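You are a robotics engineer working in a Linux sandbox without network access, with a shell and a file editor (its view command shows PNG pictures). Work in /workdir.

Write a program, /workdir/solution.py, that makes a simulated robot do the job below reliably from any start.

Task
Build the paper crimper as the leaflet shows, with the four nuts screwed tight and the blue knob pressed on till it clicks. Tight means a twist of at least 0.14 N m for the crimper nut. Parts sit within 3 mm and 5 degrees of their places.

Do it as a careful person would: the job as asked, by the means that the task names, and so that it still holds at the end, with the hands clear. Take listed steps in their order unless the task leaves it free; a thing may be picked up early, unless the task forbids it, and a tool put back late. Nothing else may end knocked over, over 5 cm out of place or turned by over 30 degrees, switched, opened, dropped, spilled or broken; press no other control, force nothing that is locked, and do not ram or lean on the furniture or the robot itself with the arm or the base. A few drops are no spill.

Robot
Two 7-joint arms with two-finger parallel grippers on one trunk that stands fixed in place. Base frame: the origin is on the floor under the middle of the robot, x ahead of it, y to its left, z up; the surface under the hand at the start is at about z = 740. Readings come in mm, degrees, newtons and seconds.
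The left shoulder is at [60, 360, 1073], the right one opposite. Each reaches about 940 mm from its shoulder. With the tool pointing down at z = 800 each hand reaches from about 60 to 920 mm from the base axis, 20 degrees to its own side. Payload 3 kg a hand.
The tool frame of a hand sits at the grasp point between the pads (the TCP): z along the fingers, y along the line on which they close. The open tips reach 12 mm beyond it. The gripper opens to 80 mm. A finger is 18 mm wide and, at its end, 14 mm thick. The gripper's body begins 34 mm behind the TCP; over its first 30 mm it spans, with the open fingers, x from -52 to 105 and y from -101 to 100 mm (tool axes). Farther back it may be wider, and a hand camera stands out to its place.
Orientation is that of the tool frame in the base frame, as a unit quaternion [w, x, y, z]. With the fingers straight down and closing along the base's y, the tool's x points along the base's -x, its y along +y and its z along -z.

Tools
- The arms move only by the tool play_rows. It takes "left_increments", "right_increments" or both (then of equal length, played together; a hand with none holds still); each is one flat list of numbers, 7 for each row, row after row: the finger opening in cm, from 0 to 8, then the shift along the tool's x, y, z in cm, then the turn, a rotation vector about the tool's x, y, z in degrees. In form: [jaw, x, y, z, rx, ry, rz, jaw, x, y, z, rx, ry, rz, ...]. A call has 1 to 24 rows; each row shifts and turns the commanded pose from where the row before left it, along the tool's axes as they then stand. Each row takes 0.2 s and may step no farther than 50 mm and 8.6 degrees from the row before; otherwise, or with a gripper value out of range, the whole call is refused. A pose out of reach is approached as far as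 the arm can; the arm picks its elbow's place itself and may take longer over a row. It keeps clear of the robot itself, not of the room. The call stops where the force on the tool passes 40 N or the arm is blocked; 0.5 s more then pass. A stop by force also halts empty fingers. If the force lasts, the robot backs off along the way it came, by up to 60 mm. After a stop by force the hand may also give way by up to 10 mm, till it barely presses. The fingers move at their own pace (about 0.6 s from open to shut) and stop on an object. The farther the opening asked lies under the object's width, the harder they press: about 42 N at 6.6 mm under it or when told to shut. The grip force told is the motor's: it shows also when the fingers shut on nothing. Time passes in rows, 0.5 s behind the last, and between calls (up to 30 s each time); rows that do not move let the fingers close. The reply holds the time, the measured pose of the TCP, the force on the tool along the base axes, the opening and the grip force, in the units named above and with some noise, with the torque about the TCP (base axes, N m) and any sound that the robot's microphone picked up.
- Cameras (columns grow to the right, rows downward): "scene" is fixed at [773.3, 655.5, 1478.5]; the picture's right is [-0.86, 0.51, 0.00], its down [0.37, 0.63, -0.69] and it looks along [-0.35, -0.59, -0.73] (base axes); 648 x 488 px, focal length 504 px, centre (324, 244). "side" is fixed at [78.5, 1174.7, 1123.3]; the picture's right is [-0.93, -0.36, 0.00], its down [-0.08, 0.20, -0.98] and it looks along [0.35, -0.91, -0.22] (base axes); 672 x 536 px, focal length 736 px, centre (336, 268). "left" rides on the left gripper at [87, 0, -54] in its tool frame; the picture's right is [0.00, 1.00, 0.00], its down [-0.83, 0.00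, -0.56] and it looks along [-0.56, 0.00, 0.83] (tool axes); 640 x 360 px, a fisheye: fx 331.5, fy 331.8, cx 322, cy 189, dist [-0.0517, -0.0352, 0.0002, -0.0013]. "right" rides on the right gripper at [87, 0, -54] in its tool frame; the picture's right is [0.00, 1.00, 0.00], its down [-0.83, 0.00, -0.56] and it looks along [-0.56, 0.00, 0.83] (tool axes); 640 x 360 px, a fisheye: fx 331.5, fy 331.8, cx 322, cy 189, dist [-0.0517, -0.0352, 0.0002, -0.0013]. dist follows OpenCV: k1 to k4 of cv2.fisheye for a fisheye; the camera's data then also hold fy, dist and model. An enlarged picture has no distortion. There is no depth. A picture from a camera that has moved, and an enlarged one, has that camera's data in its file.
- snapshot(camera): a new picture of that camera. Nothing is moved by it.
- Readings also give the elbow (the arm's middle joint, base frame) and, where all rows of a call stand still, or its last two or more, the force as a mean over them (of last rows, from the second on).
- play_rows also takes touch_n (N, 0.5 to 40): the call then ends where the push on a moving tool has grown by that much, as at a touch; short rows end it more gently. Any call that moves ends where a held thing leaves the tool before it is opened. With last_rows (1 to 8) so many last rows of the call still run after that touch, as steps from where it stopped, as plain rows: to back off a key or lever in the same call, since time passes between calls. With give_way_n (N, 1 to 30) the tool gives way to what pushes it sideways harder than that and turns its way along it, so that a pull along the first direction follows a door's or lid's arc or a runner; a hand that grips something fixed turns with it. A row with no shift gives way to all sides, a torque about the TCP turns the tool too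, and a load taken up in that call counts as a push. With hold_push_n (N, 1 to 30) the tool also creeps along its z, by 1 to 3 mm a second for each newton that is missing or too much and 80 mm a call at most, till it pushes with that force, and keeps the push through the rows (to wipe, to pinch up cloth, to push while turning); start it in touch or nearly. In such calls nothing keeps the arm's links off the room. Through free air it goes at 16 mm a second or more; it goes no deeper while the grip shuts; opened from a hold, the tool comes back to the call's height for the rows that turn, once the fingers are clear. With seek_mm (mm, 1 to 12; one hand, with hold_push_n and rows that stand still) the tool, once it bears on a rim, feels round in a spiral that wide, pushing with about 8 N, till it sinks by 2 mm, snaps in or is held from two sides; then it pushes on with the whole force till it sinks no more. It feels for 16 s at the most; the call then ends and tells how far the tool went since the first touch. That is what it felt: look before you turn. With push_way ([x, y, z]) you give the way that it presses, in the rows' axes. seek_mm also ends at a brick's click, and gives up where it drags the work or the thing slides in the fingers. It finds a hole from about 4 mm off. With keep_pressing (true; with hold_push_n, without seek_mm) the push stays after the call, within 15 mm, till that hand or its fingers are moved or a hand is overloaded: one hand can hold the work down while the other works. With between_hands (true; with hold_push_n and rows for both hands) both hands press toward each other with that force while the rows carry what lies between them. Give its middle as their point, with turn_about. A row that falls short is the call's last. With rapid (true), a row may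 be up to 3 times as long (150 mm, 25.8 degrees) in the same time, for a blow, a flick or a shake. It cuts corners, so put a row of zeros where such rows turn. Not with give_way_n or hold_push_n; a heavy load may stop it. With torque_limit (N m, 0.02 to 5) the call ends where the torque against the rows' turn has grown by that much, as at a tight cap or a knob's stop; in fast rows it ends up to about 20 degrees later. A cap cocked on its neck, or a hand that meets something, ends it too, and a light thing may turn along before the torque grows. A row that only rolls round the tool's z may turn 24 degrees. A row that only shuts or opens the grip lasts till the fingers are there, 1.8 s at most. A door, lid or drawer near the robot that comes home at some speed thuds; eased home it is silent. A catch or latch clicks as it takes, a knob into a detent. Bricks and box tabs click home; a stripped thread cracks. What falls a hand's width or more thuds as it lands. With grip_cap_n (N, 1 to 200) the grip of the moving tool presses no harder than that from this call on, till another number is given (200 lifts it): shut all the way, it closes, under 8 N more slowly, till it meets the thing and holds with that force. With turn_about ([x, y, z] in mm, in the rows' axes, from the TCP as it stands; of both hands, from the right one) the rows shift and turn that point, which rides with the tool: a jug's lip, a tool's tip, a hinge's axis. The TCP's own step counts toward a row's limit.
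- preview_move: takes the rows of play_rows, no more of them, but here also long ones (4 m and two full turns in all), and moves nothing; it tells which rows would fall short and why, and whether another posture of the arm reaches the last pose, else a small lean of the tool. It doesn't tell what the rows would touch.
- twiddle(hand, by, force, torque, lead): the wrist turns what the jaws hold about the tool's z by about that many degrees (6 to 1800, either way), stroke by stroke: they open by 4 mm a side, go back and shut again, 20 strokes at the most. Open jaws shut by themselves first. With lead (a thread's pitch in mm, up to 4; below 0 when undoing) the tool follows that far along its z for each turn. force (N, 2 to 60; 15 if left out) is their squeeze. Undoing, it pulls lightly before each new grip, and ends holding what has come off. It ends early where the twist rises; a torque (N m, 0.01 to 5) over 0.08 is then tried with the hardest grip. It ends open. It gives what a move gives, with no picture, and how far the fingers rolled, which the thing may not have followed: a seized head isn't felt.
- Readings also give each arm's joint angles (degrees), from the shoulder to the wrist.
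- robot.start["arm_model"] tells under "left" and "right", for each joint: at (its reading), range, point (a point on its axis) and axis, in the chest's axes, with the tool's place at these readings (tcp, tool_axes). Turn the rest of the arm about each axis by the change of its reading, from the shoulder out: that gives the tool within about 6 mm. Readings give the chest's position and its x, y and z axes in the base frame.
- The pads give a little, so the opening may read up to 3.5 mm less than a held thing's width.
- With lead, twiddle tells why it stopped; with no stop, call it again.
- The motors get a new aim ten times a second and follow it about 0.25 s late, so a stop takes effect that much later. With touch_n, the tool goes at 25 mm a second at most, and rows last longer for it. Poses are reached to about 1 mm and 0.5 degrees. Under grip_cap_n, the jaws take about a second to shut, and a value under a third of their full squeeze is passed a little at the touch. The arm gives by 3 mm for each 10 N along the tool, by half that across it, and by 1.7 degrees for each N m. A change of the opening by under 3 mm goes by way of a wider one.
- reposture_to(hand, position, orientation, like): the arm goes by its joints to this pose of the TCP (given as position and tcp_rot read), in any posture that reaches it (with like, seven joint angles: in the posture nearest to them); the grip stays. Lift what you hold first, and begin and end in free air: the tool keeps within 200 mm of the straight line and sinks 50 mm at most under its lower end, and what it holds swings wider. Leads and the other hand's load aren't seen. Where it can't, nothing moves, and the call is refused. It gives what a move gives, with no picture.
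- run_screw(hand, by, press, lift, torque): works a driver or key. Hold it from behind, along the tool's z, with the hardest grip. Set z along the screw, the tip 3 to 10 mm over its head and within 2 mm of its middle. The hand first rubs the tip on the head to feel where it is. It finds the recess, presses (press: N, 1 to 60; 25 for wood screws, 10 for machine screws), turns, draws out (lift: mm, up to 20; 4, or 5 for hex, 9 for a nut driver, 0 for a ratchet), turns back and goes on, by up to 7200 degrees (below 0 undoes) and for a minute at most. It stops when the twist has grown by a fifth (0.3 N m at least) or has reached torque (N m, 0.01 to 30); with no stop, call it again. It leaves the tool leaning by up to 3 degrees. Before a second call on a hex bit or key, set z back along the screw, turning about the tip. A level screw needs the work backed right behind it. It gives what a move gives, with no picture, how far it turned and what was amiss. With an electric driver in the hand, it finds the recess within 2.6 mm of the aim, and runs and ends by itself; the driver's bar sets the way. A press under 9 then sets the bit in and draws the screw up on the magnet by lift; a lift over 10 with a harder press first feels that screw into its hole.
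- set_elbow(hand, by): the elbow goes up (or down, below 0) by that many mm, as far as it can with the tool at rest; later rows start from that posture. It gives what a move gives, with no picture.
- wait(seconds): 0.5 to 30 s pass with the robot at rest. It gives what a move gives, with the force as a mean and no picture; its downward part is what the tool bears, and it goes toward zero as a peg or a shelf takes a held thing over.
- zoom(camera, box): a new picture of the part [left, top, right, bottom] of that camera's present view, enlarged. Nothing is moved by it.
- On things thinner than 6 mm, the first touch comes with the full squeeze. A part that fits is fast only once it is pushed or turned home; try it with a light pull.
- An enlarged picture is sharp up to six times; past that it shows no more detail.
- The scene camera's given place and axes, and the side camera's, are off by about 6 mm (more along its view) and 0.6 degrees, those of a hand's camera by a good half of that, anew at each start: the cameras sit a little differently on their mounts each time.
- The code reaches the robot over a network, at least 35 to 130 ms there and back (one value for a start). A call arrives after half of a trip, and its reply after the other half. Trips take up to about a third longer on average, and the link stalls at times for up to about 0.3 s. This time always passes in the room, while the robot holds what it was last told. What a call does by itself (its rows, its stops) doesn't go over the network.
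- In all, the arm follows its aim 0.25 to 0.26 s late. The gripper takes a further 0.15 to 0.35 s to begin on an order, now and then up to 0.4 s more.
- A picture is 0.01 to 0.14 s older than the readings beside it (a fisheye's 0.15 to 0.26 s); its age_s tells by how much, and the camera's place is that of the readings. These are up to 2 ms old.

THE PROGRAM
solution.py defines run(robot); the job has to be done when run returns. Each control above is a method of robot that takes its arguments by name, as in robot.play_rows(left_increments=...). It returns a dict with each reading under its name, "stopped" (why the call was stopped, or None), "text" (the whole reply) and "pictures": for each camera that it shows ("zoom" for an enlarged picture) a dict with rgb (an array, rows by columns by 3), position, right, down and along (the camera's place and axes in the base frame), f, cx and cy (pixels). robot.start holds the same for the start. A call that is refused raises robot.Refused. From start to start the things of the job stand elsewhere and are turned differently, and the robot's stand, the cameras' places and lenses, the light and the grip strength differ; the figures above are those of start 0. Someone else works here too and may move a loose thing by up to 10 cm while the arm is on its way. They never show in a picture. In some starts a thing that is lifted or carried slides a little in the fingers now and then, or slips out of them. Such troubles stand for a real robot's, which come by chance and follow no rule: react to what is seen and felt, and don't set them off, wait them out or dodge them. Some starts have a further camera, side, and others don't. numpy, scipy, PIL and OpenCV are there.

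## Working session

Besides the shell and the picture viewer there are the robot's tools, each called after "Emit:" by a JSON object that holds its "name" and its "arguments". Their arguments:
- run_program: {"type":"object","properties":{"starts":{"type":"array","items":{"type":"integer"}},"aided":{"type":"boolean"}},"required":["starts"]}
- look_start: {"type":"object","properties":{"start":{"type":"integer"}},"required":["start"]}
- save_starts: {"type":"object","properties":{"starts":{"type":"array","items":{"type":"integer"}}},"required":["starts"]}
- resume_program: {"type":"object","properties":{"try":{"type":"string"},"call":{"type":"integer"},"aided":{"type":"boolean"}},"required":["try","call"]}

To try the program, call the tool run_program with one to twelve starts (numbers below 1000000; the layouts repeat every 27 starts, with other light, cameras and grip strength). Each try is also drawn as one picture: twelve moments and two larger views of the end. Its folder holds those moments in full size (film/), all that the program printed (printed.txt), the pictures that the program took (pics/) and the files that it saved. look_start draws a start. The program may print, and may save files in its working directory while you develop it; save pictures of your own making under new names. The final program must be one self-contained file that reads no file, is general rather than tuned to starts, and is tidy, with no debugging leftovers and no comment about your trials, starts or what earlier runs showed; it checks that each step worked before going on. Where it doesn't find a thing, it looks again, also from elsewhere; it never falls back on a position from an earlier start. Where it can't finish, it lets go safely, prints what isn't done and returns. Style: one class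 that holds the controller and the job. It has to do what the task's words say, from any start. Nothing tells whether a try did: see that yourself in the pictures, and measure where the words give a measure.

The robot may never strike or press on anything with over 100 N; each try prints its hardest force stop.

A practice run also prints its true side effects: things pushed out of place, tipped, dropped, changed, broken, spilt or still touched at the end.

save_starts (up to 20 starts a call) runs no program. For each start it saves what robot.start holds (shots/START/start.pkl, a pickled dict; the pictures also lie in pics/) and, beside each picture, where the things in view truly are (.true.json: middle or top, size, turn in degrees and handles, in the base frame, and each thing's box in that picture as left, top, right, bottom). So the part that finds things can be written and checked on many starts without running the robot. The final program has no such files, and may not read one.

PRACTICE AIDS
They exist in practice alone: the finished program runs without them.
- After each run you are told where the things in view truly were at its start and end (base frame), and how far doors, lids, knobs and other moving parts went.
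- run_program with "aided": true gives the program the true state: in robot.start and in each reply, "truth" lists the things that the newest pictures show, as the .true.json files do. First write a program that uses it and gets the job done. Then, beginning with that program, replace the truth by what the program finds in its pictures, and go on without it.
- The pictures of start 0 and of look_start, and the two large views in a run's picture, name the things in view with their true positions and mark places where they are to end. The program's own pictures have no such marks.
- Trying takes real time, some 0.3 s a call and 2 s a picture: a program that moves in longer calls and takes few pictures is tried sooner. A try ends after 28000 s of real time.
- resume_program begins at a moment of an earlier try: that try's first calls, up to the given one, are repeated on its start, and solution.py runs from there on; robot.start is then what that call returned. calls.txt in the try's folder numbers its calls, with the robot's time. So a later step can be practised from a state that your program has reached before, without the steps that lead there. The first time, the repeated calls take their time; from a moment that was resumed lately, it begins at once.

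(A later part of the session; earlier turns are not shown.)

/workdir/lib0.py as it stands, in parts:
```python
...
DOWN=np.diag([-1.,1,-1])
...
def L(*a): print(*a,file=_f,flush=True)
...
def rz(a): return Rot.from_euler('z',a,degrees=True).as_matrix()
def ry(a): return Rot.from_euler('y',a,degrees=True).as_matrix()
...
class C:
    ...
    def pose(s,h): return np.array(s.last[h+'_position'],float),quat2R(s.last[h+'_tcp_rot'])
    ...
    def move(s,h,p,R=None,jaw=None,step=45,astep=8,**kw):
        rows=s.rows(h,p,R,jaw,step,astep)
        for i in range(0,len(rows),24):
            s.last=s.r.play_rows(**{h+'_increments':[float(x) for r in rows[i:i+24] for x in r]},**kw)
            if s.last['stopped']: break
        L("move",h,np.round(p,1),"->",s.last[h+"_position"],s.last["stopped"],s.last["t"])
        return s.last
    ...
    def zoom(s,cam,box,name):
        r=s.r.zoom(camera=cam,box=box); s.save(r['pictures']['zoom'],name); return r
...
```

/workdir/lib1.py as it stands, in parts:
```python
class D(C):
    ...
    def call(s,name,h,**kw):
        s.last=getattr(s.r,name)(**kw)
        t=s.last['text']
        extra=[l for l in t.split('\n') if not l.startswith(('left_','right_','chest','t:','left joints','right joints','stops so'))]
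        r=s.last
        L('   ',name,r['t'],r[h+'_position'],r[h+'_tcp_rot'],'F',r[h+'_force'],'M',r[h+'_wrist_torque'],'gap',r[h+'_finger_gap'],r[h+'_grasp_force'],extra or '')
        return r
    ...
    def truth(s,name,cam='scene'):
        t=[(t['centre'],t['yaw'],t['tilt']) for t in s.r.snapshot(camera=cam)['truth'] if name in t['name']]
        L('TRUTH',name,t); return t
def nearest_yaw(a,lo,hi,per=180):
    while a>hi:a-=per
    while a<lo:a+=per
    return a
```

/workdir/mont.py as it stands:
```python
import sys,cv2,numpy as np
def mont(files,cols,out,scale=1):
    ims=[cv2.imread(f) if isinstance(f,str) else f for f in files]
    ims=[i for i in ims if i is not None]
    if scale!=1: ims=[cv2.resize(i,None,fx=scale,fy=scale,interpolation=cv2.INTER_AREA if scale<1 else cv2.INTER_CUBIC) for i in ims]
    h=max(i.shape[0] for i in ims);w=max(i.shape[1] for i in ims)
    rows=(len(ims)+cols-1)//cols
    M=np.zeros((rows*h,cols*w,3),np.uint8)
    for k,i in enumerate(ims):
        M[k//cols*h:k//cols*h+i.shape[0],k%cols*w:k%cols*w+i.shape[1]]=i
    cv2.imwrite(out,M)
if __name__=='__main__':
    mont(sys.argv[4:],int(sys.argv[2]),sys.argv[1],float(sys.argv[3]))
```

```bash
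cd /workdir; python3 mont.py v/a.png 4 0.5 runs/004_start0/{cap,lower,mid,nut,nutside,nutside2,knob,post,gear1,gear2,shaft1,shaft3}.png; python3 mont.py v/b.png 4 0.5 runs/007_start2/{low1,mid1,cap1,dr,tr,end}.png runs/009_start2/{k0,k1,k2,k3}.png runs/008_start2/{a,c}.png; cat runs/009_start2/solution.py | sed -n '/^def run/,$p'; cat runs/008_start2/log.txt | cut -c1-400 | tail -30
```

```text
def run(robot):
    c=D(robot)
    T=robot.start['truth']
    get=lambda n:[t for t in T if t['name']==n]
    bx,by,_=get('crimper base')[0]['centre']
    def bearing(t,side,seat,name):
        h='left';x,y,z=t['centre'];H=t['size'][2];top=z+H/2
        R=rz(nearest_yaw(t['yaw']+90,-90,90))@DOWN
        c.move(h,[x,y,900],R,jaw=40)
        c.move(h,[x,y,top+20],hold=1)
        c.move(h,[x,y,top+1],step=10,hold=1)
        c.move(h,jaw=0,hold=3)
        c.move(h,[x,y,900])
        c.move(h,[bx,by+62*side,900],DOWN)
        c.move(h,[bx,by+62*side,847+H+5],hold=2)
        pass
        pass
        c.move(h,[bx,by+62*side,{761:815,785:817,812:842}[seat]],step=4)
        c.move(h,jaw=35,hold=3)
        c.move(h,[bx,by+62*side,900])
        pass
    def roller(t,seat,name):
        h='right';x,y,z=t['centre'];y=by-235
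        R=rz(90)@DOWN
        c.move(h,[x,y,900],R,jaw=50)
        c.move(h,[x,y,800],hold=1)
        c.move(h,[x,y,z+2],step=10,hold=1)
        c.move(h,jaw=0,hold=3)
        c.move(h,[x,y,900],step=20)
        c.move(h,[bx,by,900])
        c.move(h,[bx,by,860],hold=2)
        pass
        pass
        c.move(h,[bx,by,seat+5.5],step=4)
        c.move(h,jaw=40,hold=3)
        c.move(h,[bx,by,920])
        pass
        c.move(h,[400,-400,1000],DOWN)
    c.move('right',[400,-400,1000],DOWN)
    away=lambda:c.move('left',[450,350,1000],DOWN)
    for t,s in zip(get('lower bearing'),(1,-1)): bearing(t,s,761,f'low{s}')
    away();roller(get('drive roller')[0],785,'dr')
    for t,s in zip(get('middle bearing'),(1,-1)): bearing(t,s,785,f'mid{s}')
    away();roller(get('top roller')[0],812,'tr')
    for t,s in zip(get('bearing cap'),(1,-1)): bearing(t,s,812,f'cap{s}')

    L('NUT')
    h='left'
    x,y=500,80
    R=rz(-90)@DOWN
    c.move(h,[x,y,900],R,jaw=40)
    c.move(h,[x,y,790],hold=1)
    c.move(h,[x,y,764],step=10,hold=1)
    c.move(h,jaw=0,hold=3)
    c.move(h,[x,y,900])
    c.move(h,[bx-25,by+62,900],rz(90)@DOWN)
    c.move(h,[bx-25,by+62,867],hold=2)
    c.zoom(h,[242,200,402,360],'a')
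    c.move(h,[bx-25,by+62,845],step=1.5,touch_n=4)
    c.zoom(h,[242,200,402,360],'c')
    c.truth('nut',h)
    c.move(h,hold=4,hold_push_n=4)
    for i in range(4):
        c.move(h,None,rz(-60)@c.cmd[h][1],astep=15,hold_push_n=4)
    c.truth('nut',h)
    c.move(h,jaw=30,hold=3)
    c.truth('nut',h)
    c.move(h,None,rz(100)@c.cmd[h][1],astep=8)
    c.call('twiddle',h,hand=h,by=720,force=15,torque=0.2,lead=1.0)
    c.truth('nut',h)
    c.zoom(h,[242,200,402,360],'e')
    c.call('twiddle',h,hand=h,by=1800,force=15,torque=0.2,lead=1.0)
    c.truth('nut',h)
    c.zoom(h,[242,200,402,360],'f')
    c.cmd[h]=c.pose(h)
    c.move(h,c.cmd[h][0]+[0,0,60],jaw=30)
    away()
    L('KNOB')
    h='right'
    k=np.array([415,-72,772.]);R1=ry(-25)@DOWN;zt=R1[:,2]
    c.move(h,k-zt*100,R1,jaw=60)
    c.move(h,k-zt*30,hold=1)
    c.move(h,k-zt*2,step=10,hold=1)
    c.move(h,jaw=0,hold=3)
    c.move(h,k-zt*2+[-10,0,130])
    c.zoom(h,[202,120,442,360],'k0')
    R2=rz(-90)@ry(65)@DOWN
    c.move(h,[bx,by-200,880],R2)
    g=np.array([bx,by-100-23,787])-R2[:,2]*2
    c.move(h,g+[0,-20,0],step=20,hold=1)
    c.move(h,g+[0,-4,0],step=5,hold=2)
    c.zoom(h,[202,120,442,360],'k1')
    c.truth('knob',h)
    c.move(h,g+[0,20,0],step=1.5,touch_n=6)
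    c.zoom(h,[202,120,442,360],'k2')
    c.truth('knob',h)
    for i in range(14):
        r=c.move(h,c.cmd[h][0]+[0,1.5,0],hold=2)
        if 'click' in r['text'] or r['stopped']: break
    c.zoom(h,[202,120,442,360],'k3')
    c.truth('knob',h);c.truth('base',h)
    c.move(h,jaw=60,hold=3)
    c.move(h,c.cmd[h][0]-R2[:,2]*60)
    c.truth('knob',h)
    play_rows 173.0 [501.8, 75.6, 772.1] [-0.014, -0.705, 0.709, -0.021] F [-1.6, -1.1, 16.1] M [-1.48, -0.02, -0.16] gap 20.6 27.8 
move left [500.  80. 900.] 
    play_rows 174.3 [499.6, 80.4, 899.4] [-0.001, -0.707, 0.707, 0.001] F [0.0, -0.5, -0.7] M [0.03, -0.03, 0.0] gap 20.6 28.0 
move left [473.  32. 900.] 
    play_rows 175.3 [473.4, 31.9, 900.1] [-0.001, -0.707, 0.707, -0.001] F [0.3, -0.3, -0.6] M [-0.02, 0.04, 0.0] gap 20.6 27.8 
move left [473.  32. 867.] 
    play_rows 176.5 [472.9, 31.2, 868.2] [-0.001, -0.707, 0.707, -0.001] F [0.4, 0.3, 3.5] M [-0.01, -0.01, -0.02] gap 19.4 27.8 
move left [473.  32. 845.] {'touch_n': 4}
    play_rows 177.9 [473.0, 30.9, 868.3] [0.0, -0.707, 0.707, 0.0] F [-0.3, -0.3, -0.4] M [0.0, 0.01, -0.02] gap 19.4 27.8 ["stopped in row 3 (left hand): the force on the tool changed by as much as was asked; the commanded pose now lies on the row's line, as far along as the tool got"]
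TRUTH nut [([473.0, 37.0, 854.0], -112.0, 6), ([736.0, 233.0, 747.0], 1.0, 0), ([628.0, -17.0, 756.0], 95.0, 0), ([343.0, 27.0, 756.0], -137.0, 0)]
move left [473.   30.9 868.3] {'hold_push_n': 4}
    play_rows 179.8 [473.1, 30.9, 868.2] [0.0, -0.707, 0.707, 0.0] F [-0.6, 0.8, 2.6] M [0.01, 0.02, 0.0] gap 19.4 28.0 
move left [473.1  30.9 868.2] {'hold_push_n': 4}
    play_rows 181.3 [473.3, 30.8, 868.2] [-0.001, -0.257, 0.966, -0.001] F [-0.5, 1.2, 5.5] M [0.03, 0.0, 0.01] gap 19.4 27.1 
move left [473.3  30.8 868.2] {'hold_push_n': 4}
    play_rows 182.9 [473.3, 31.2, 868.1] [-0.002, 0.261, 0.965, 0.0] F [-0.6, 0.1, 3.7] M [-0.01, 0.0, -0.02] gap 19.4 27.5 
move left [473.3  31.2 868.1] {'hold_push_n': 4}
    play_rows 184.3 [472.7, 30.5, 868.0] [0.001, 0.711, 0.703, 0.002] F [-0.5, -0.5, 2.1] M [-0.03, 0.0, -0.02] gap 19.4 27.4 
move left [472.7  30.5 868. ] {'hold_push_n': 4}
    play_rows 185.7 [472.5, 30.5, 868.1] [0.0, 0.967, 0.255, 0.002] F [-1.0, -0.3, 3.1] M [0.04, 0.01, -0.02] gap 19.4 28.1 
TRUTH nut [([468.0, 28.0, 854.0], 7.0, 7), ([736.0, 233.0, 747.0], 1.0, 0), ([628.0, -17.0, 756.0], 95.0, 0), ([343.0, 27.0, 756.0], -137.0, 0)]
move left [472.5  30.5 868.1] 
    play_rows 187.5 [472.6, 30.7, 866.5] [-0.001, 0.966, 0.258, 0.001] F [-0.4, 0.0, 0.3] M [0.0, -0.02, -0.01] gap 30.1 0.1 ['heard: thud']
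TRUTH nut [([368.0, -47.0, 759.0], 62.0, 90), ([736.0, 233.0, 747.0], 1.0, 0), ([628.0, -17.0, 756.0], 95.0, 0), ([343.0, 27.0, 756.0], -137.0, 0)]
move left [472.5  30.5 868.1] 
    play_rows 189.2 [473.1, 31.6, 866.7] [-0.003, 0.42, 0.907, -0.002] F [0.2, 0.8, 0.0] M [-0.01, 0.01, -0.03] gap 30.1 0.0 
    twiddle 192.4 [472.9, 31.4, 867.0] [-0.003, 0.422, 0.907, -0.002] F [-0.2, 0.3, 0.2] M [0.02, 0.0, 0.02] gap 0.1 12.2 ['fingers rolled: 0.0', 'strokes: 0', 'stopped: the jaws are shut, and hold nothing']
TRUTH nut [([368.0, -47.0, 759.0], 62.0, 90), ([736.0, 233.0, 747.0], 1.0, 0), ([628.0, -17.0, 756.0], 95.0, 0), ([343.0, 27.0, 756.0], -137.0, 0)]
    twiddle 194.7 [472.9, 31.4, 867.0] [-0.003, 0.422, 0.907, -0.002] F [0.5, -0.1, 0.5] M [-0.03, -0.04, 0.0] gap 0.1 12.0 ['fingers rolled: 0.0', 'strokes: 0', 'stopped: the jaws are shut, and hold nothing']
TRUTH nut [([368.0, -47.0, 759.0], 62.0, 90), ([736.0, 233.0, 747.0], 1.0, 0), ([628.0, -17.0, 756.0], 95.0, 0), ([343.0, 27.0, 756.0], -137.0, 0)]
```

View /workdir/v/a.png

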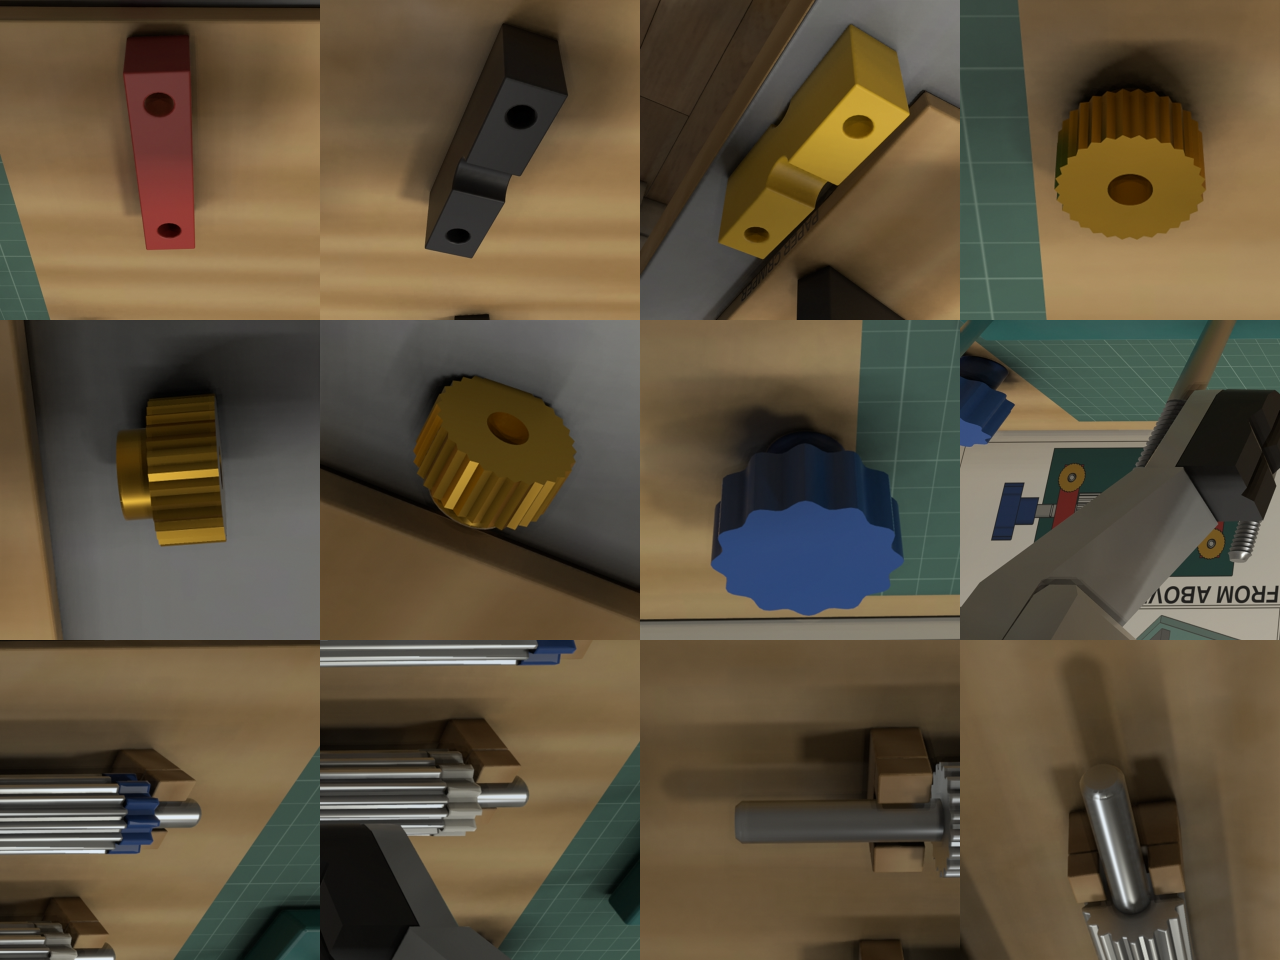

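View /workdir/v/b.png

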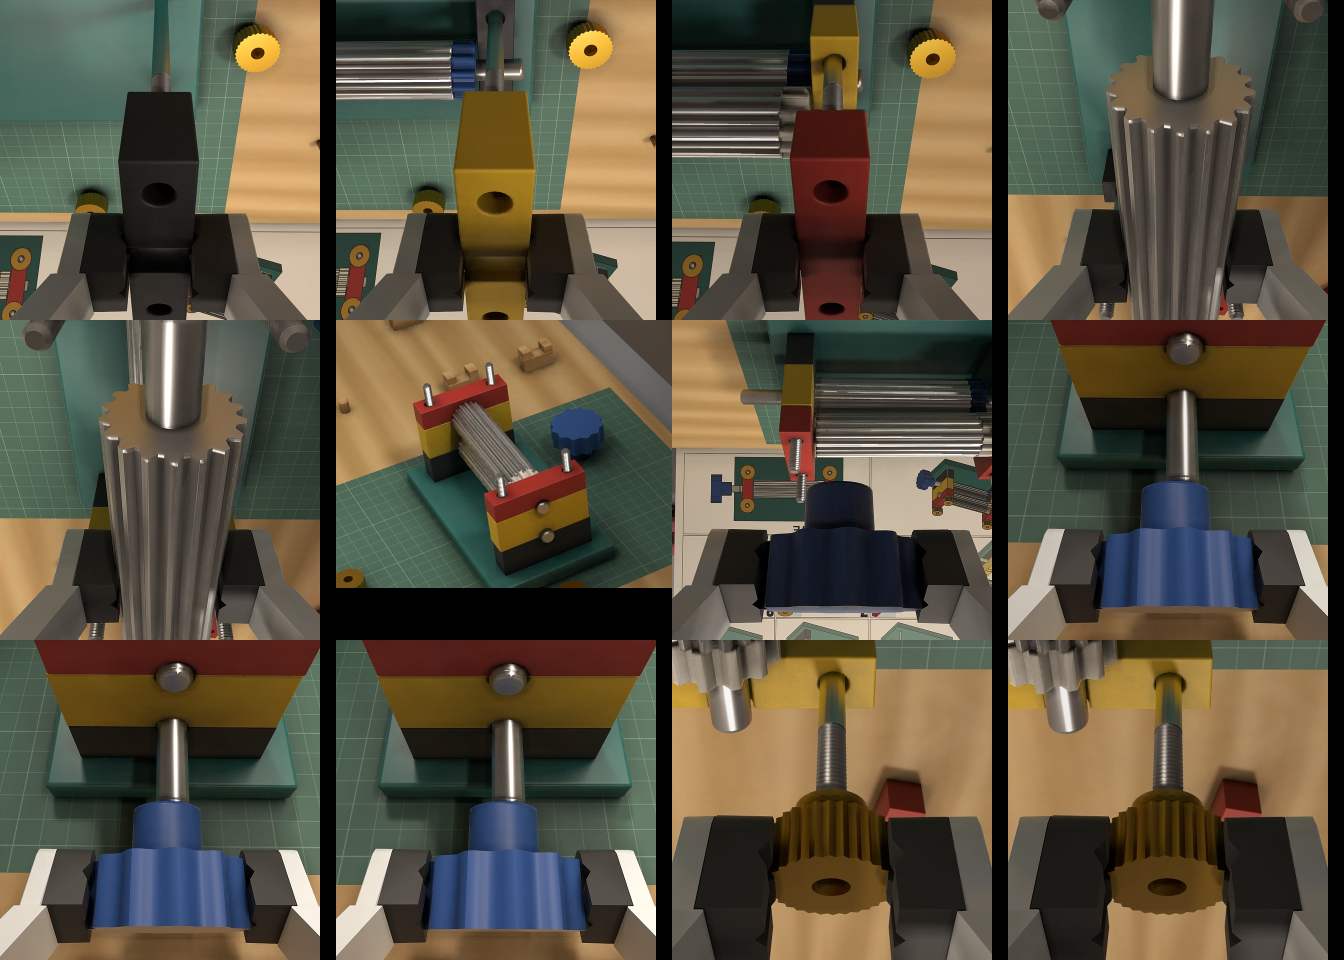

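```bash
cd /workdir; cat > exp1.py <<'EOF'
def settle(c,h,p,down=2.0):
    # approach p from above in steps, correcting sideways
    p=np.array(p,float); off=np.zeros(3)
    for k in (2,1,0):
        r=c.move(h,p+[0,0,down*k]+off,step=10,hold=2)
        e=p+[0,0,down*k]-np.array(r[h+'_position']); 
        if k: off+=e*[0.8,0.8,0]
    return off
def run(robot):
    c=D(robot)
    T=robot.start['truth']
    get=lambda n:[t for t in T if t['name']==n]
    bx,by,_=get('crimper base')[0]['centre']
    for rows in ([8,10,0,0,0,0,0, 8,0,0,0,0,0,170],[8,-70,0,10,0,0,0, 8,0,0,0,0,0,-170,8,0,0,0,0,0,-170],[8,0,0,10,0,0,0]):
        t=time.time();r=robot.preview_move(left_increments=rows); L('PREVIEW',time.time()-t,{k:v for k,v in r.items()})
    def bearing(t,side,seat,name):
        h='left';x,y,z=t['centre'];H=t['size'][2];top=z+H/2
        R=rz(nearest_yaw(t['yaw']+90,-90,90))@DOWN
        c.move(h,[x,y,900],R,jaw=40)
        c.move(h,[x,y,top+30])
        settle(c,h,[x,y,top+1],6)
        c.move(h,jaw=0,hold=3)
        c.move(h,[x,y,900])
        c.move(h,[bx,by+62*side,900],DOWN)
        o=settle(c,h,[bx,by+62*side,847+H+3])
        c.move(h,o+[bx,by+62*side,{761:815,785:817,812:842}[seat]],step=4)
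        c.move(h,jaw=35,hold=3)
        c.move(h,[bx,by+62*side,900])
    def roller(t,seat,name):
        h='right';x,y,z=t['centre'];y=by-235
        R=rz(90)@DOWN
        c.move(h,[x,y,900],R,jaw=50)
        c.move(h,[x,y,800],hold=1)
        c.move(h,[x,y,z+2],step=10,hold=1)
        c.move(h,jaw=0,hold=3)
        c.move(h,[x,y,900],step=20)
        c.move(h,[bx,by,900])
        c.move(h,[bx,by,860],hold=2)
        c.move(h,[bx,by,seat+5.5],step=4)
        c.move(h,jaw=40,hold=3)
        c.move(h,[bx,by,920])
        c.move(h,[400,-400,1000],DOWN)
    c.move('right',[400,-400,1000],DOWN)
    away=lambda:c.move('left',[450,350,1000],DOWN)
    for t,s in zip(get('lower bearing'),(1,-1)): bearing(t,s,761,f'low{s}')
    away();roller(get('drive roller')[0],785,'dr')
    for t,s in zip(get('middle bearing'),(1,-1)): bearing(t,s,785,f'mid{s}')
    away();roller(get('top roller')[0],812,'tr')
    for t,s in zip(get('bearing cap'),(1,-1)): bearing(t,s,812,f'cap{s}')
    away()
    c.truth('bear');c.truth('roller');c.truth('base');c.truth('nut')
    L('NUT')
    h='left'
    x,y=343,27
    R=rz(0)@DOWN
    c.move(h,[x,y,900],R,jaw=40)
    c.move(h,[x,y,790],hold=1)
    settle(c,h,[x,y,764],5)
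    c.move(h,jaw=0,hold=3)
    c.move(h,[x,y,900])
    c.move(h,[bx-25,by+62,900],rz(90)@DOWN)
    o=settle(c,h,[bx-25,by+62,865])
    c.zoom(h,[242,200,402,360],'a')
    c.truth('nut',h)
    c.move(h,o+[bx-25,by+62,835],step=1.5,touch_n=3)
    c.zoom(h,[242,200,402,360],'c')
    c.truth('nut',h)
    c.move(h,hold=4,hold_push_n=4)
    for i in range(4):
        c.move(h,None,rz(-60)@c.cmd[h][1],astep=15,hold_push_n=4)
    c.truth('nut',h)
    c.zoom(h,[242,200,402,360],'d')
    c.move(h,jaw=30,hold=3)
    c.truth('nut',h)
    c.move(h,None,rz(150)@c.cmd[h][1],astep=8)
    for k in range(5):
        r=c.call('twiddle',h,hand=h,by=720 if k==0 else 1800,force=15,torque=0.2,lead=1.0)
        c.truth('nut',h)
        c.zoom(h,[242,200,402,360],f'e{k}')
        if 'twist' in r['text'] or 'nothing' in r['text']: break
    c.cmd[h]=c.pose(h)
    c.move(h,c.cmd[h][0]+[0,0,60],jaw=30)
    away()
EOF
cat lib0.py lib1.py exp1.py > solution.py
```

```text
(no output)
```

Emit:
{"name": "run_program", "arguments": {"starts": [2], "aided": true}}

```text
start 2: the program ran to its end; ended at 371 s after 154 calls; force stops 0; side effects: none; picture: runs/011_start2/film.png
truly, at the start (base frame, mm): lower bearing middle [586.0, 166.0, 761.0], turned -118.0 degrees; lower bearing middle [440.0, 434.0, 752.0], turned 101.0 degrees; drive roller middle [388.0, -278.0, 768.0], turned -177.0 degrees; middle bearing middle [538.0, 439.0, 753.0], turned -118.0 degrees; middle bearing middle [607.0, 373.0, 753.0], turned -83.0 degrees; top roller middle [458.0, -265.0, 768.0], turned -179.0 degrees; bearing cap middle [370.0, 218.0, 757.0], turned 139.0 degrees; bearing cap middle [450.0, 177.0, 757.0], turned 167.0 degrees; crimper nut middle [500.0, 80.0, 756.0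], turned -100.0 degrees; crimper nut middle [736.0, 233.0, 747.0], turned 1.0 degrees; crimper nut middle [628.0, -17.0, 756.0], turned 95.0 degrees; crimper nut middle [343.0, 27.0, 756.0], turned -137.0 degrees; winding knob middle [415.0, -72.0, 764.0], turned 85.0 degrees; crimper base middle [498.0, -30.0, 798.0], turned -90.0 degrees; paper crimper leaflet middle [758.0, -30.0, 873.0], turned -90.0 degrees; paper crimper board middle [498.0, -30.0, 755.0], turned -90.0 degrees
truly, at the end (base frame, mm): lower bearing middle [496.0, 33.0, 775.0], turned -89.0 degrees; lower bearing middle [497.0, -91.0, 775.0], turned 91.0 degrees; drive roller middle [497.0, -42.0, 787.0], turned -177.0 degrees; middle bearing middle [495.0, 33.0, 800.0], turned -89.0 degrees; middle bearing middle [497.0, -92.0, 800.0], turned -89.0 degrees; top roller middle [496.0, -29.0, 814.0], turned -180.0 degrees; bearing cap middle [380.0, 145.0, 757.0], turned 138.0 degrees; bearing cap middle [497.0, -91.0, 822.0], turned 91.0 degrees; crimper nut middle [500.0, 80.0, 756.0], turned -100.0 degrees; crimper nut middle [736.0, 233.0, 747.0], turned 1.0 degrees; crimper nut middle [628.0, -17.0, 756.0], turned 95.0 degrees; crimper nut middle [471.0, 32.0, 838.0], turned -39.0 degrees; winding knob middle [415.0, -72.0, 764.0], turned 85.0 degrees
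```

```bash
cd /workdir; grep PREVIEW -A0 runs/011_start2/log.txt | cut -c1-1500; sed -n '/^NUT/,$p' runs/011_start2/log.txt | cut -c1-420 | tail -42; grep -n "370. 218\|380" runs/011_start2/log.txt | head; python3 mont.py v/a.png 4 0.5 runs/011_start2/{a,c,d,e0,e1,e2,e3}.png
```

```text
PREVIEW 0.3421056270599365 {'stopped': None, 'text': 'every row is in reach', 'every row is in reach': '', 'truth': [{'name': 'lower bearing', 'centre': [586.0, 166.0, 761.0], 'size': [16.0, 70.0, 24.0], 'yaw': -118.0, 'tilt': 0, 'foot_top_z': [749.0, 773.0]}, {'name': 'lower bearing', 'centre': [440.0, 434.0, 752.0], 'size': [16.0, 70.0, 24.0], 'yaw': 101.0, 'tilt': 0, 'foot_top_z': [740.0, 764.0]}, {'name': 'drive roller', 'centre': [388.0, -278.0, 768.0], 'size': [26.0, 26.0, 174.0], 'yaw': -177.0, 'tilt': 90, 'foot_top_z': [755.0, 781.0]}, {'name': 'middle bearing', 'centre': [538.0, 439.0, 753.0], 'size': [16.0, 70.0, 27.0], 'yaw': -118.0, 'tilt': 0, 'foot_top_z': [740.0, 767.0]}, {'name': 'middle bearing', 'centre': [607.0, 373.0, 753.0], 'size': [16.0, 70.0, 27.0], 'yaw': -83.0, 'tilt': 0, 'foot_top_z': [740.0, 767.0]}, {'name': 'top roller', 'centre': [458.0, -265.0, 768.0], 'size': [26.0, 26.0, 148.0], 'yaw': -179.0, 'tilt': 90, 'foot_top_z': [755.0, 781.0]}, {'name': 'bearing cap', 'centre': [370.0, 218.0, 757.0], 'size': [16.0, 70.0, 16.0], 'yaw': 139.0, 'tilt': 0, 'foot_top_z': [749.0, 765.0]}, {'name': 'bearing cap', 'centre': [450.0, 177.0, 757.0], 'size': [16.0, 70.0, 16.0], 'yaw': 167.0, 'tilt': 0, 'foot_top_z': [749.0, 765.0]}, {'name': 'crimper nut', 'centre': [500.0, 80.0, 756.0], 'size': [22.0, 22.0, 15.0], 'yaw': -100.0, 'tilt': 0, 'foot_top_z': [749.0, 764.0]}, {'name': 'crimper nut', 'centre': [736.0, 233.0, 747.0], 'size': [22.0, 22.0, 15.0], 'yaw': 1.
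PREVIEW 0.9989974498748779 {'stopped': None, 'text': 'left hand would fall short: row 1, 2, 3 (row 1: the arm is stretched; short by 335.0 mm and 0.0 degrees; no clear posture reaches the last pose from here)', 'left hand would fall short': 'row 1, 2, 3 (row 1: the arm is stretched; short by 335.0 mm and 0.0 degrees; no clear posture reaches the last pose from here)', 'truth': [{'name': 'lower bearing', 'centre': [586.0, 166.0, 761.0], 'size': [16.0, 70.0, 24.0], 'yaw': -118.0, 'tilt': 0, 'foot_top_z': [749.0, 773.0]}, {'name': 'lower bearing', 'centre': [440.0, 434.0, 752.0], 'size': [16.0, 70.0, 24.0], 'yaw': 101.0, 'tilt': 0, 'foot_top_z': [740.0, 764.0]}, {'name': 'drive roller', 'centre': [388.0, -278.0, 768.0], 'size': [26.0, 26.0, 174.0], 'yaw': -177.0, 'tilt': 90, 'foot_top_z': [755.0, 781.0]}, {'name': 'middle bearing', 'centre': [538.0, 439.0, 753.0], 'size': [16.0, 70.0, 27.0], 'yaw': -118.0, 'tilt': 0, 'foot_top_z': [740.0, 767.0]}, {'name': 'middle bearing', 'centre': [607.0, 373.0, 753.0], 'size': [16.0, 70.0, 27.0], 'yaw': -83.0, 'tilt': 0, 'foot_top_z': [740.0, 767.0]}, {'name': 'top roller', 'centre': [458.0, -265.0, 768.0], 'size': [26.0, 26.0, 148.0], 'yaw': -179.0, 'tilt': 90, 'foot_top_z': [755.0, 781.0]}, {'name': 'bearing cap', 'centre': [370.0, 218.0, 757.0], 'size': [16.0, 70.0, 16.0], 'yaw': 139.0, 'tilt': 0, 'foot_top_z': [749.0, 765.0]}, {'name': 'bearing cap', 'centre': [450.0, 177.0, 757.0], 'size': [16.0, 70.0, 16.0], 'yaw': 167.0, 'tilt': 0, 'f
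PREVIEW 0.2188565731048584 {'stopped': None, 'text': 'every row is in reach', 'every row is in reach': '', 'truth': [{'name': 'lower bearing', 'centre': [586.0, 166.0, 761.0], 'size': [16.0, 70.0, 24.0], 'yaw': -118.0, 'tilt': 0, 'foot_top_z': [749.0, 773.0]}, {'name': 'lower bearing', 'centre': [440.0, 434.0, 752.0], 'size': [16.0, 70.0, 24.0], 'yaw': 101.0, 'tilt': 0, 'foot_top_z': [740.0, 764.0]}, {'name': 'drive roller', 'centre': [388.0, -278.0, 768.0], 'size': [26.0, 26.0, 174.0], 'yaw': -177.0, 'tilt': 90, 'foot_top_z': [755.0, 781.0]}, {'name': 'middle bearing', 'centre': [538.0, 439.0, 753.0], 'size': [16.0, 70.0, 27.0], 'yaw': -118.0, 'tilt': 0, 'foot_top_z': [740.0, 767.0]}, {'name': 'middle bearing', 'centre': [607.0, 373.0, 753.0], 'size': [16.0, 70.0, 27.0], 'yaw': -83.0, 'tilt': 0, 'foot_top_z': [740.0, 767.0]}, {'name': 'top roller', 'centre': [458.0, -265.0, 768.0], 'size': [26.0, 26.0, 148.0], 'yaw': -179.0, 'tilt': 90, 'foot_top_z': [755.0, 781.0]}, {'name': 'bearing cap', 'centre': [370.0, 218.0, 757.0], 'size': [16.0, 70.0, 16.0], 'yaw': 139.0, 'tilt': 0, 'foot_top_z': [749.0, 765.0]}, {'name': 'bearing cap', 'centre': [450.0, 177.0, 757.0], 'size': [16.0, 70.0, 16.0], 'yaw': 167.0, 'tilt': 0, 'foot_top_z': [749.0, 765.0]}, {'name': 'crimper nut', 'centre': [500.0, 80.0, 756.0], 'size': [22.0, 22.0, 15.0], 'yaw': -100.0, 'tilt': 0, 'foot_top_z': [749.0, 764.0]}, {'name': 'crimper nut', 'centre': [736.0, 233.0, 747.0], 'size': [22.0, 22.0, 15.0], 'yaw': 1.
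move left [344.4  26.6 764. ] 
    play_rows 201.9 [343.0, 27.1, 766.3] [0.0, 0.002, 1.0, 0.001] F [0.5, -0.2, 0.3] M [0.02, -0.01, -0.02] gap 21.2 28.1 
move left [343.  27. 900.] 
    play_rows 203.3 [341.5, 27.9, 901.7] [-0.001, 0.001, 1.0, 0.001] F [0.3, 0.0, -0.5] M [0.03, 0.0, 0.02] gap 21.2 27.7 
move left [473.  32. 900.] 
    play_rows 206.4 [472.1, 32.7, 901.8] [0.0, -0.704, 0.71, 0.001] F [-0.3, 0.6, -1.2] M [0.0, -0.01, 0.01] gap 21.1 28.3 
move left [473.  32. 869.] 
    play_rows 208.2 [472.0, 32.3, 870.7] [0.001, 0.708, -0.706, -0.001] F [-0.3, -0.2, 0.6] M [0.0, 0.02, 0.01] gap 21.1 28.2 
move left [473.8  31.8 867. ] 
    play_rows 209.4 [473.5, 32.3, 869.1] [0.001, 0.708, -0.706, -0.001] F [-0.2, -0.8, 0.6] M [0.0, -0.03, -0.02] gap 21.1 27.8 
move left [473.4  31.5 865. ] 
    play_rows 210.6 [472.8, 31.6, 867.0] [0.001, 0.708, -0.706, -0.001] F [-0.8, 0.4, -0.2] M [-0.01, 0.06, 0.01] gap 21.1 29.0 
TRUTH nut [([500.0, 80.0, 756.0], -100.0, 0), ([736.0, 233.0, 747.0], 1.0, 0), ([628.0, -17.0, 756.0], 95.0, 0), ([473.0, 32.0, 857.0], -47.0, 0)]
move left [473.4  31.5 835. ] {'touch_n': 3}
    play_rows 213.4 [472.5, 32.0, 853.9] [0.001, 0.708, -0.706, -0.001] F [0.3, 0.3, -0.5] M [-0.03, -0.04, 0.01] gap 21.1 28.5 ["stopped in row 10 (left hand): the force on the tool changed by as much as was asked; the commanded pose now lies on the row's line, as far along as the tool got"]
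TRUTH nut [([500.0, 80.0, 756.0], -100.0, 0), ([736.0, 233.0, 747.0], 1.0, 0), ([628.0, -17.0, 756.0], 95.0, 0), ([473.0, 32.0, 844.0], -47.0, 0)]
move left [472.5  32.  853.9] {'hold_push_n': 4}
    play_rows 215.1 [472.5, 32.0, 853.8] [0.001, 0.708, -0.706, -0.001] F [-0.6, 0.7, 2.8] M [0.02, -0.03, 0.0] gap 21.1 27.9 
move left [472.5  32.  853.8] {'hold_push_n': 4}
    play_rows 216.5 [472.5, 32.0, 853.7] [-0.001, -0.255, 0.967, 0.001] F [-0.8, -0.3, 2.8] M [0.01, 0.03, -0.03] gap 21.1 27.7 
move left [472.5  32.  853.7] {'hold_push_n': 4}
    play_rows 218.2 [472.5, 32.1, 853.5] [-0.001, 0.26, 0.965, 0.001] F [-1.0, 0.7, 3.1] M [0.01, 0.01, 0.05] gap 21.1 27.6 
move left [472.5  32.1 853.5] {'hold_push_n': 4}
    play_rows 219.8 [472.6, 32.0, 853.4] [0.001, 0.708, 0.706, 0.001] F [-0.5, 0.4, 2.8] M [0.02, 0.0, -0.05] gap 21.1 28.1 
move left [472.6  32.  853.4] {'hold_push_n': 4}
    play_rows 221.1 [472.7, 32.1, 853.0] [0.001, 0.967, 0.256, 0.004] F [-0.8, 0.3, 2.3] M [-0.04, -0.01, -0.03] gap 21.1 28.3 
TRUTH nut [([500.0, 80.0, 756.0], -100.0, 0), ([736.0, 233.0, 747.0], 1.0, 0), ([628.0, -17.0, 756.0], 95.0, 0), ([473.0, 32.0, 843.0], 73.0, 0)]
move left [472.7  32.1 853. ] 
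    play_rows 223.1 [472.4, 32.1, 851.3] [0.001, 0.966, 0.258, 0.004] F [0.5, 0.8, -0.2] M [0.01, 0.01, 0.0] gap 30.1 0.2 
TRUTH nut [([500.0, 80.0, 756.0], -100.0, 0), ([736.0, 233.0, 747.0], 1.0, 0), ([628.0, -17.0, 756.0], 95.0, 0), ([473.0, 32.0, 843.0], 72.0, 0)]
move left [472.7  32.1 853. ] 
    play_rows 227.7 [472.8, 31.8, 851.6] [-0.006, 0.0, 1.0, 0.004] F [0.0, -0.1, 0.0] M [-0.02, 0.0, 0.0] gap 30.1 0.1 
    twiddle 270.0 [471.2, 32.1, 850.6] [-0.008, 1.0, -0.006, -0.005] F [0.4, -0.7, -0.2] M [0.03, 0.0, 0.01] gap 33.3 0.0 ['fingers rolled: 720.0', 'strokes: 5']
TRUTH nut [([500.0, 80.0, 756.0], -100.0, 0), ([736.0, 233.0, 747.0], 1.0, 0), ([628.0, -17.0, 756.0], 95.0, 0), ([472.0, 32.0, 841.0], 67.0, 0)]
    twiddle 332.4 [470.9, 32.1, 848.5] [0.006, -0.7, 0.714, 0.003] F [-0.6, 1.1, 0.9] M [-0.01, 0.04, 0.03] gap 32.1 0.0 ['fingers rolled: 990.0', 'strokes: 7']
TRUTH nut [([500.0, 80.0, 756.0], -100.0, 0), ([736.0, 233.0, 747.0], 1.0, 0), ([628.0, -17.0, 756.0], 95.0, 0), ([471.0, 32.0, 838.0], 157.0, 0)]
    twiddle 366.6 [470.6, 31.8, 848.2] [-0.002, 0.537, 0.843, 0.006] F [-0.3, 0.7, 0.0] M [0.03, 0.0, 0.02] gap 32.0 0.2 ['fingers rolled: 208.0', 'strokes: 4', 'stopped: the twist at the wrist rose to the torque asked for']
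TRUTH nut [([500.0, 80.0, 756.0], -100.0, 0), ([736.0, 233.0, 747.0], 1.0, 0), ([628.0, -17.0, 756.0], 95.0, 0), ([471.0, 32.0, 838.0], -39.0, 0)]
move left [470.6  31.8 908.2] 
    play_rows 368.2 [470.6, 32.3, 908.9] [-0.003, 0.538, 0.843, 0.006] F [-0.7, -0.9, -0.9] M [0.0, 0.03, -0.02] gap 30.4 0.0 
move left [ 450.  350. 1000.] 
    play_rows 370.8 [449.1, 349.2, 1000.2] [-0.002, -0.001, 1.0, 0.0] F [-0.4, -0.5, -0.8] M [0.0, 0.02, -0.01] gap 30.4 0.0 
166:move left [370. 218. 900.] 
168:move left [370. 218. 795.] 
170:move left [370. 218. 778.] 
178:move left [370. 218. 900.] 
224:TRUTH bear [([498.0, 32.0, 775.0], -90.0, 0), ([498.0, -92.0, 775.0], 90.0, 0), ([498.0, 32.0, 800.0], -90.0, 0), ([498.0, -92.0, 800.0], -90.0, 0), ([380.0, 145.0, 757.0], 138.0, 0), ([498.0, -92.0, 822.0], 90.0, 0)][ WARN:0@0.117] global loadsave.cpp:275 findDecoder imread_('runs/011_start2/e3.png'): can't open/read file: check file path/integrity
```

View /workdir/v/a.png

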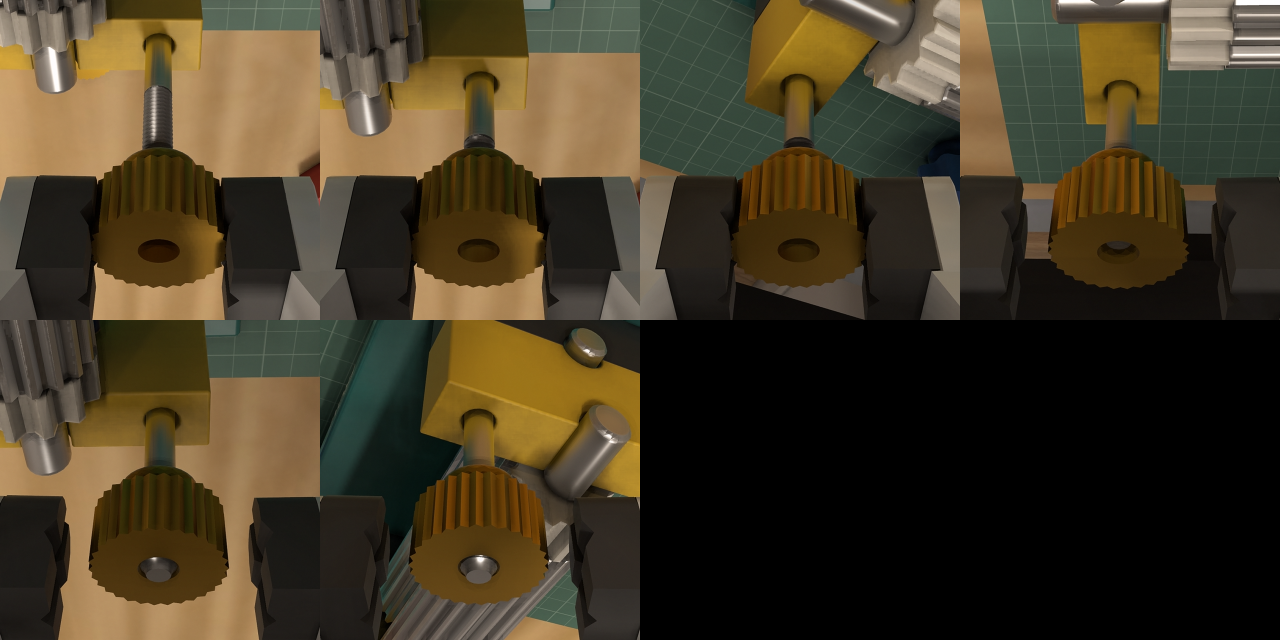

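```bash
cd /workdir; sed -n '164,192p' runs/011_start2/log.txt | cut -c1-260; cat runs/011_start2/printed.txt | head; head -5 runs/011_start2/calls.txt; grep -n twiddle runs/011_start2/calls.txt; tail -5 runs/011_start2/calls.txt
```

```text
move right [ 400. -400. 1000.] 
    play_rows 147.0 [400.1, -399.8, 1000.9] [-0.001, 0.0, 1.0, 0.0] F [-0.7, -0.3, -0.3] M [-0.01, -0.03, 0.0] gap 40.5 0.0 
move left [370. 218. 900.] 
    play_rows 149.0 [368.5, 218.5, 901.9] [0.001, -0.416, 0.909, -0.002] F [0.8, -0.6, 0.2] M [-0.04, -0.01, 0.0] gap 39.5 0.0 
move left [370. 218. 795.] 
    play_rows 150.2 [368.3, 219.1, 796.6] [0.0, -0.414, 0.91, -0.001] F [-0.1, 0.4, 0.0] M [0.0, -0.04, 0.02] gap 39.5 0.0 
move left [370. 218. 778.] 
    play_rows 151.6 [368.5, 219.1, 778.8] [0.0, -0.414, 0.91, -0.002] F [-0.7, 0.4, -0.1] M [-0.02, 0.01, -0.03] gap 39.5 0.1 
move left [371.2 217.1 772. ] 
    play_rows 152.7 [370.3, 217.4, 773.7] [0.0, -0.414, 0.91, -0.002] F [0.1, -0.2, -0.5] M [0.01, -0.01, -0.02] gap 39.5 0.1 
move left [371.  217.6 766. ] 
    play_rows 153.9 [369.7, 218.2, 767.4] [0.0, -0.414, 0.91, -0.002] F [0.4, 0.0, 0.4] M [-0.04, -0.01, -0.01] gap 39.5 0.1 
move left [371.  217.6 766. ] 
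    play_rows 155.9 [369.7, 218.2, 767.4] [0.0, -0.414, 0.91, -0.002] F [0.5, 0.1, 0.5] M [0.01, 0.01, 0.0] gap 0.1 22.3 
move left [370. 218. 900.] 
    play_rows 157.1 [369.6, 218.6, 900.5] [0.0, -0.415, 0.91, -0.001] F [1.0, -0.3, -0.4] M [0.03, 0.01, 0.01] gap 0.1 22.1 
move left [498.  32. 900.] 
    play_rows 159.0 [497.4, 31.7, 901.1] [-0.003, 0.002, 1.0, 0.0] F [0.2, 0.5, -0.6] M [0.0, -0.01, -0.01] gap 0.1 22.5 
move left [498.  32. 870.] 
    play_rows 160.6 [497.0, 31.9, 871.4] [-0.001, 0.0, 1.0, -0.002] F [0.2, 0.0, -0.5] M [0.01, -0.03, 0.01] gap 0.1 22.1 
move left [498.8  32.1 868. ] 
    play_rows 161.8 [498.1, 31.9, 869.4] [-0.001, 0.0, 1.0, -0.002] F [-0.1, -0.7, 0.6] M [-0.03, -0.03, 0.02] gap 0.1 21.7 
move left [498.7  32.2 866. ] 
    play_rows 162.9 [498.2, 31.9, 867.8] [-0.001, 0.0, 1.0, -0.002] F [-1.2, 0.2, -0.4] M [-0.02, 0.02, -0.03] gap 0.1 22.4 
move left [498.7  32.2 842. ] 
    play_rows 164.7 [497.8, 32.3, 843.5] [-0.001, 0.0, 1.0, -0.002] F [1.6, 0.8, -0.6] M [-0.03, -0.04, -0.04] gap 0.1 22.3 
move left [498.7  32.2 842. ] 
    play_rows 166.5 [498.1, 32.5, 843.7] [-0.001, 0.0, 1.0, -0.002] F [-0.2, -0.1, 0.4] M [-0.01, -0.01, 0.0] gap 35.1 0.0 
move left [498.  32. 900.] 
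1 0.1 s preview_move
2 0.2 s preview_move
3 0.3 s preview_move
4 2.8 s play_rows
5 4.8 s play_rows
144:144 270.0 s twiddle
147:147 332.4 s twiddle
150:150 366.6 s twiddle
150 366.6 s twiddle
151 366.6 s snapshot
152 366.7 s zoom
153 368.2 s play_rows
154 370.8 s play_rows
```

View /workdir/runs/011_start2/film.png

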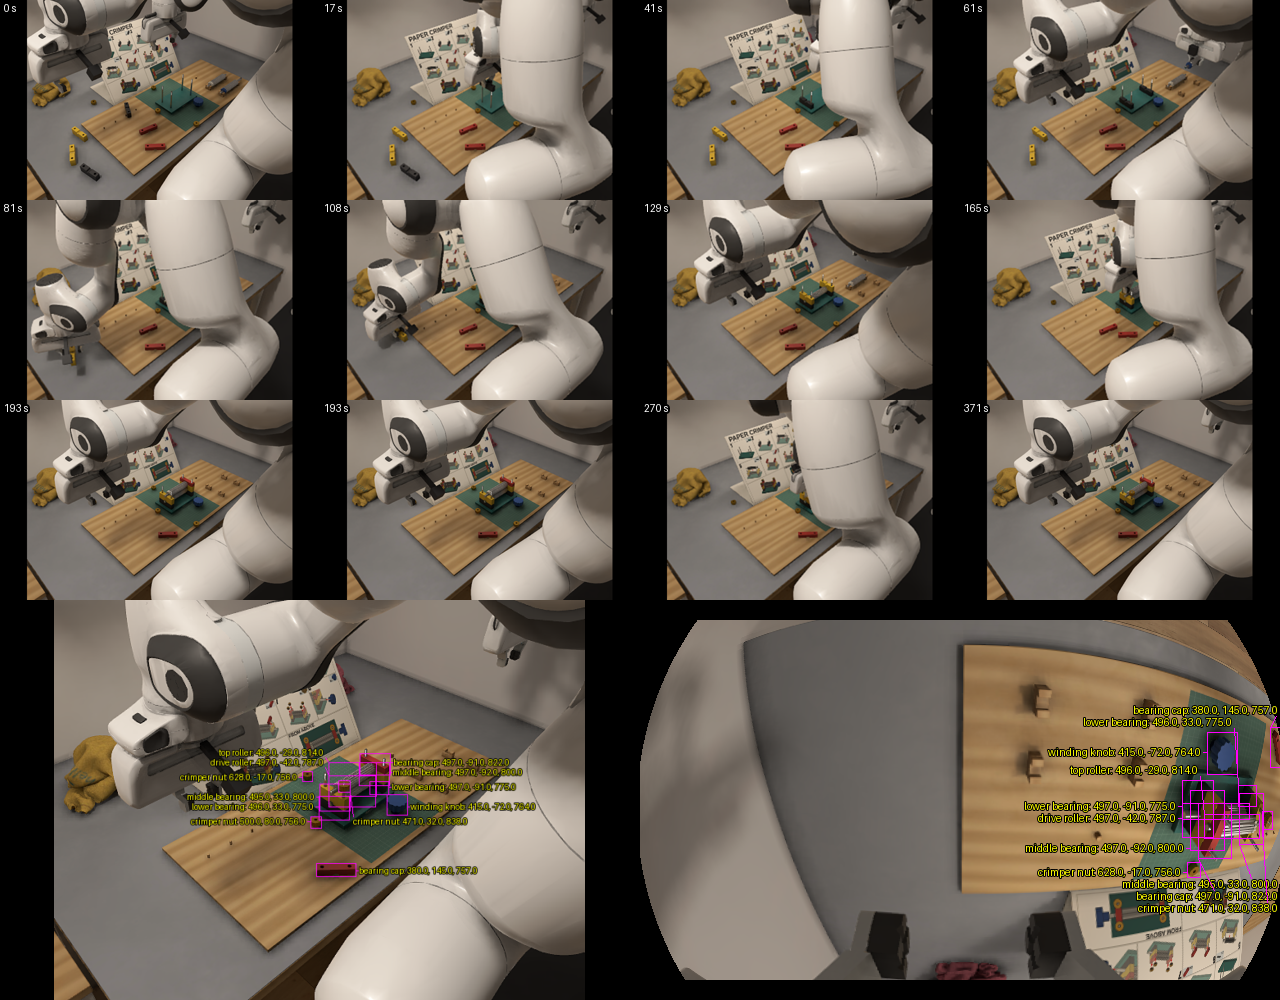

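```bash
cd /workdir; cat > exp2.py <<'EOF'
def run(robot):
    c=D(robot); c.jaw={'left':30,'right':40}
    B=c.truth('base')
    ro=c.truth('drive')[0][0]; bx,by=ro[0],ro[1]+13
    h='right'
    k=np.array([415,-72,772.]);R1=ry(-25)@DOWN;zt=R1[:,2]
    c.move(h,[400,-150,950],R1,jaw=60)
    c.move(h,k-zt*100,R1,jaw=60)
    c.move(h,k-zt*30,hold=1)
    r=c.move(h,k-zt*12,hold=2);o=(k-zt*12-r[h+'_position'])*0.8
    r=c.move(h,k-zt*2+o,step=10,hold=1)
    c.move(h,jaw=0,hold=3)
    c.move(h,k-zt*2+[-10,0,130])
    c.truth('knob',h)
    R2=rz(-90)@ry(65)@DOWN
    c.move(h,[bx,by-200,880],R2)
    g=np.array([bx,by-100-23,787])-R2[:,2]*2
    c.move(h,g+[0,-20,0],step=20,hold=1)
    # left backing
    RL=rz(90)@ry(65)@DOWN
    c.move('left',[bx,by+200,900],RL,jaw=24)
    c.move('left',[bx,by+100,795],hold=1)
    c.move('left',[bx,by+70,795],step=2,touch_n=3)
    c.zoom('left',[202,120,442,360],'l')
    for d in (12,8,4):
        kk=np.array(c.truth('knob',h)[0][0])
        e=np.array([bx,by-115.5-d,787])-kk
        c.move(h,c.cmd[h][0]+e,step=3,hold=2)
    c.zoom(h,[202,120,442,360],'k1')
    c.truth('knob',h)
    c.move(h,c.cmd[h][0]+[0,30,0],step=1.5,touch_n=5)
    c.zoom(h,[202,120,442,360],'k2')
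    c.truth('knob',h)
    for i in range(20):
        a=[]
        kw={}
        for hh,s in (('left',-1),('right',1)):
            p,R=c.cmd[hh]; d=np.array([0,s*1.0,0]); c.cmd[hh]=(p+d,R)
            kw[hh+'_increments']=[c.jaw[hh]/10,*map(float,R.T@d/10),0,0,0]+[c.jaw[hh]/10,0,0,0,0,0,0]*2
        r=c.call('play_rows',h,**kw); L('      left',r['left_position'],r['left_force'])
        if 'click' in r['text'] or r['stopped']: break
    c.zoom(h,[202,120,442,360],'k3')
    c.truth('knob',h);c.truth('base',h);c.truth('drive',h)
    c.move(h,jaw=60,hold=3)
    c.move(h,c.cmd[h][0]-R2[:,2]*60)
    c.move('left',c.cmd['left'][0]-RL[:,2]*60)
    c.truth('knob',h)
EOF
cat lib0.py lib1.py exp2.py > solution.py
```

```text
(no output)
```

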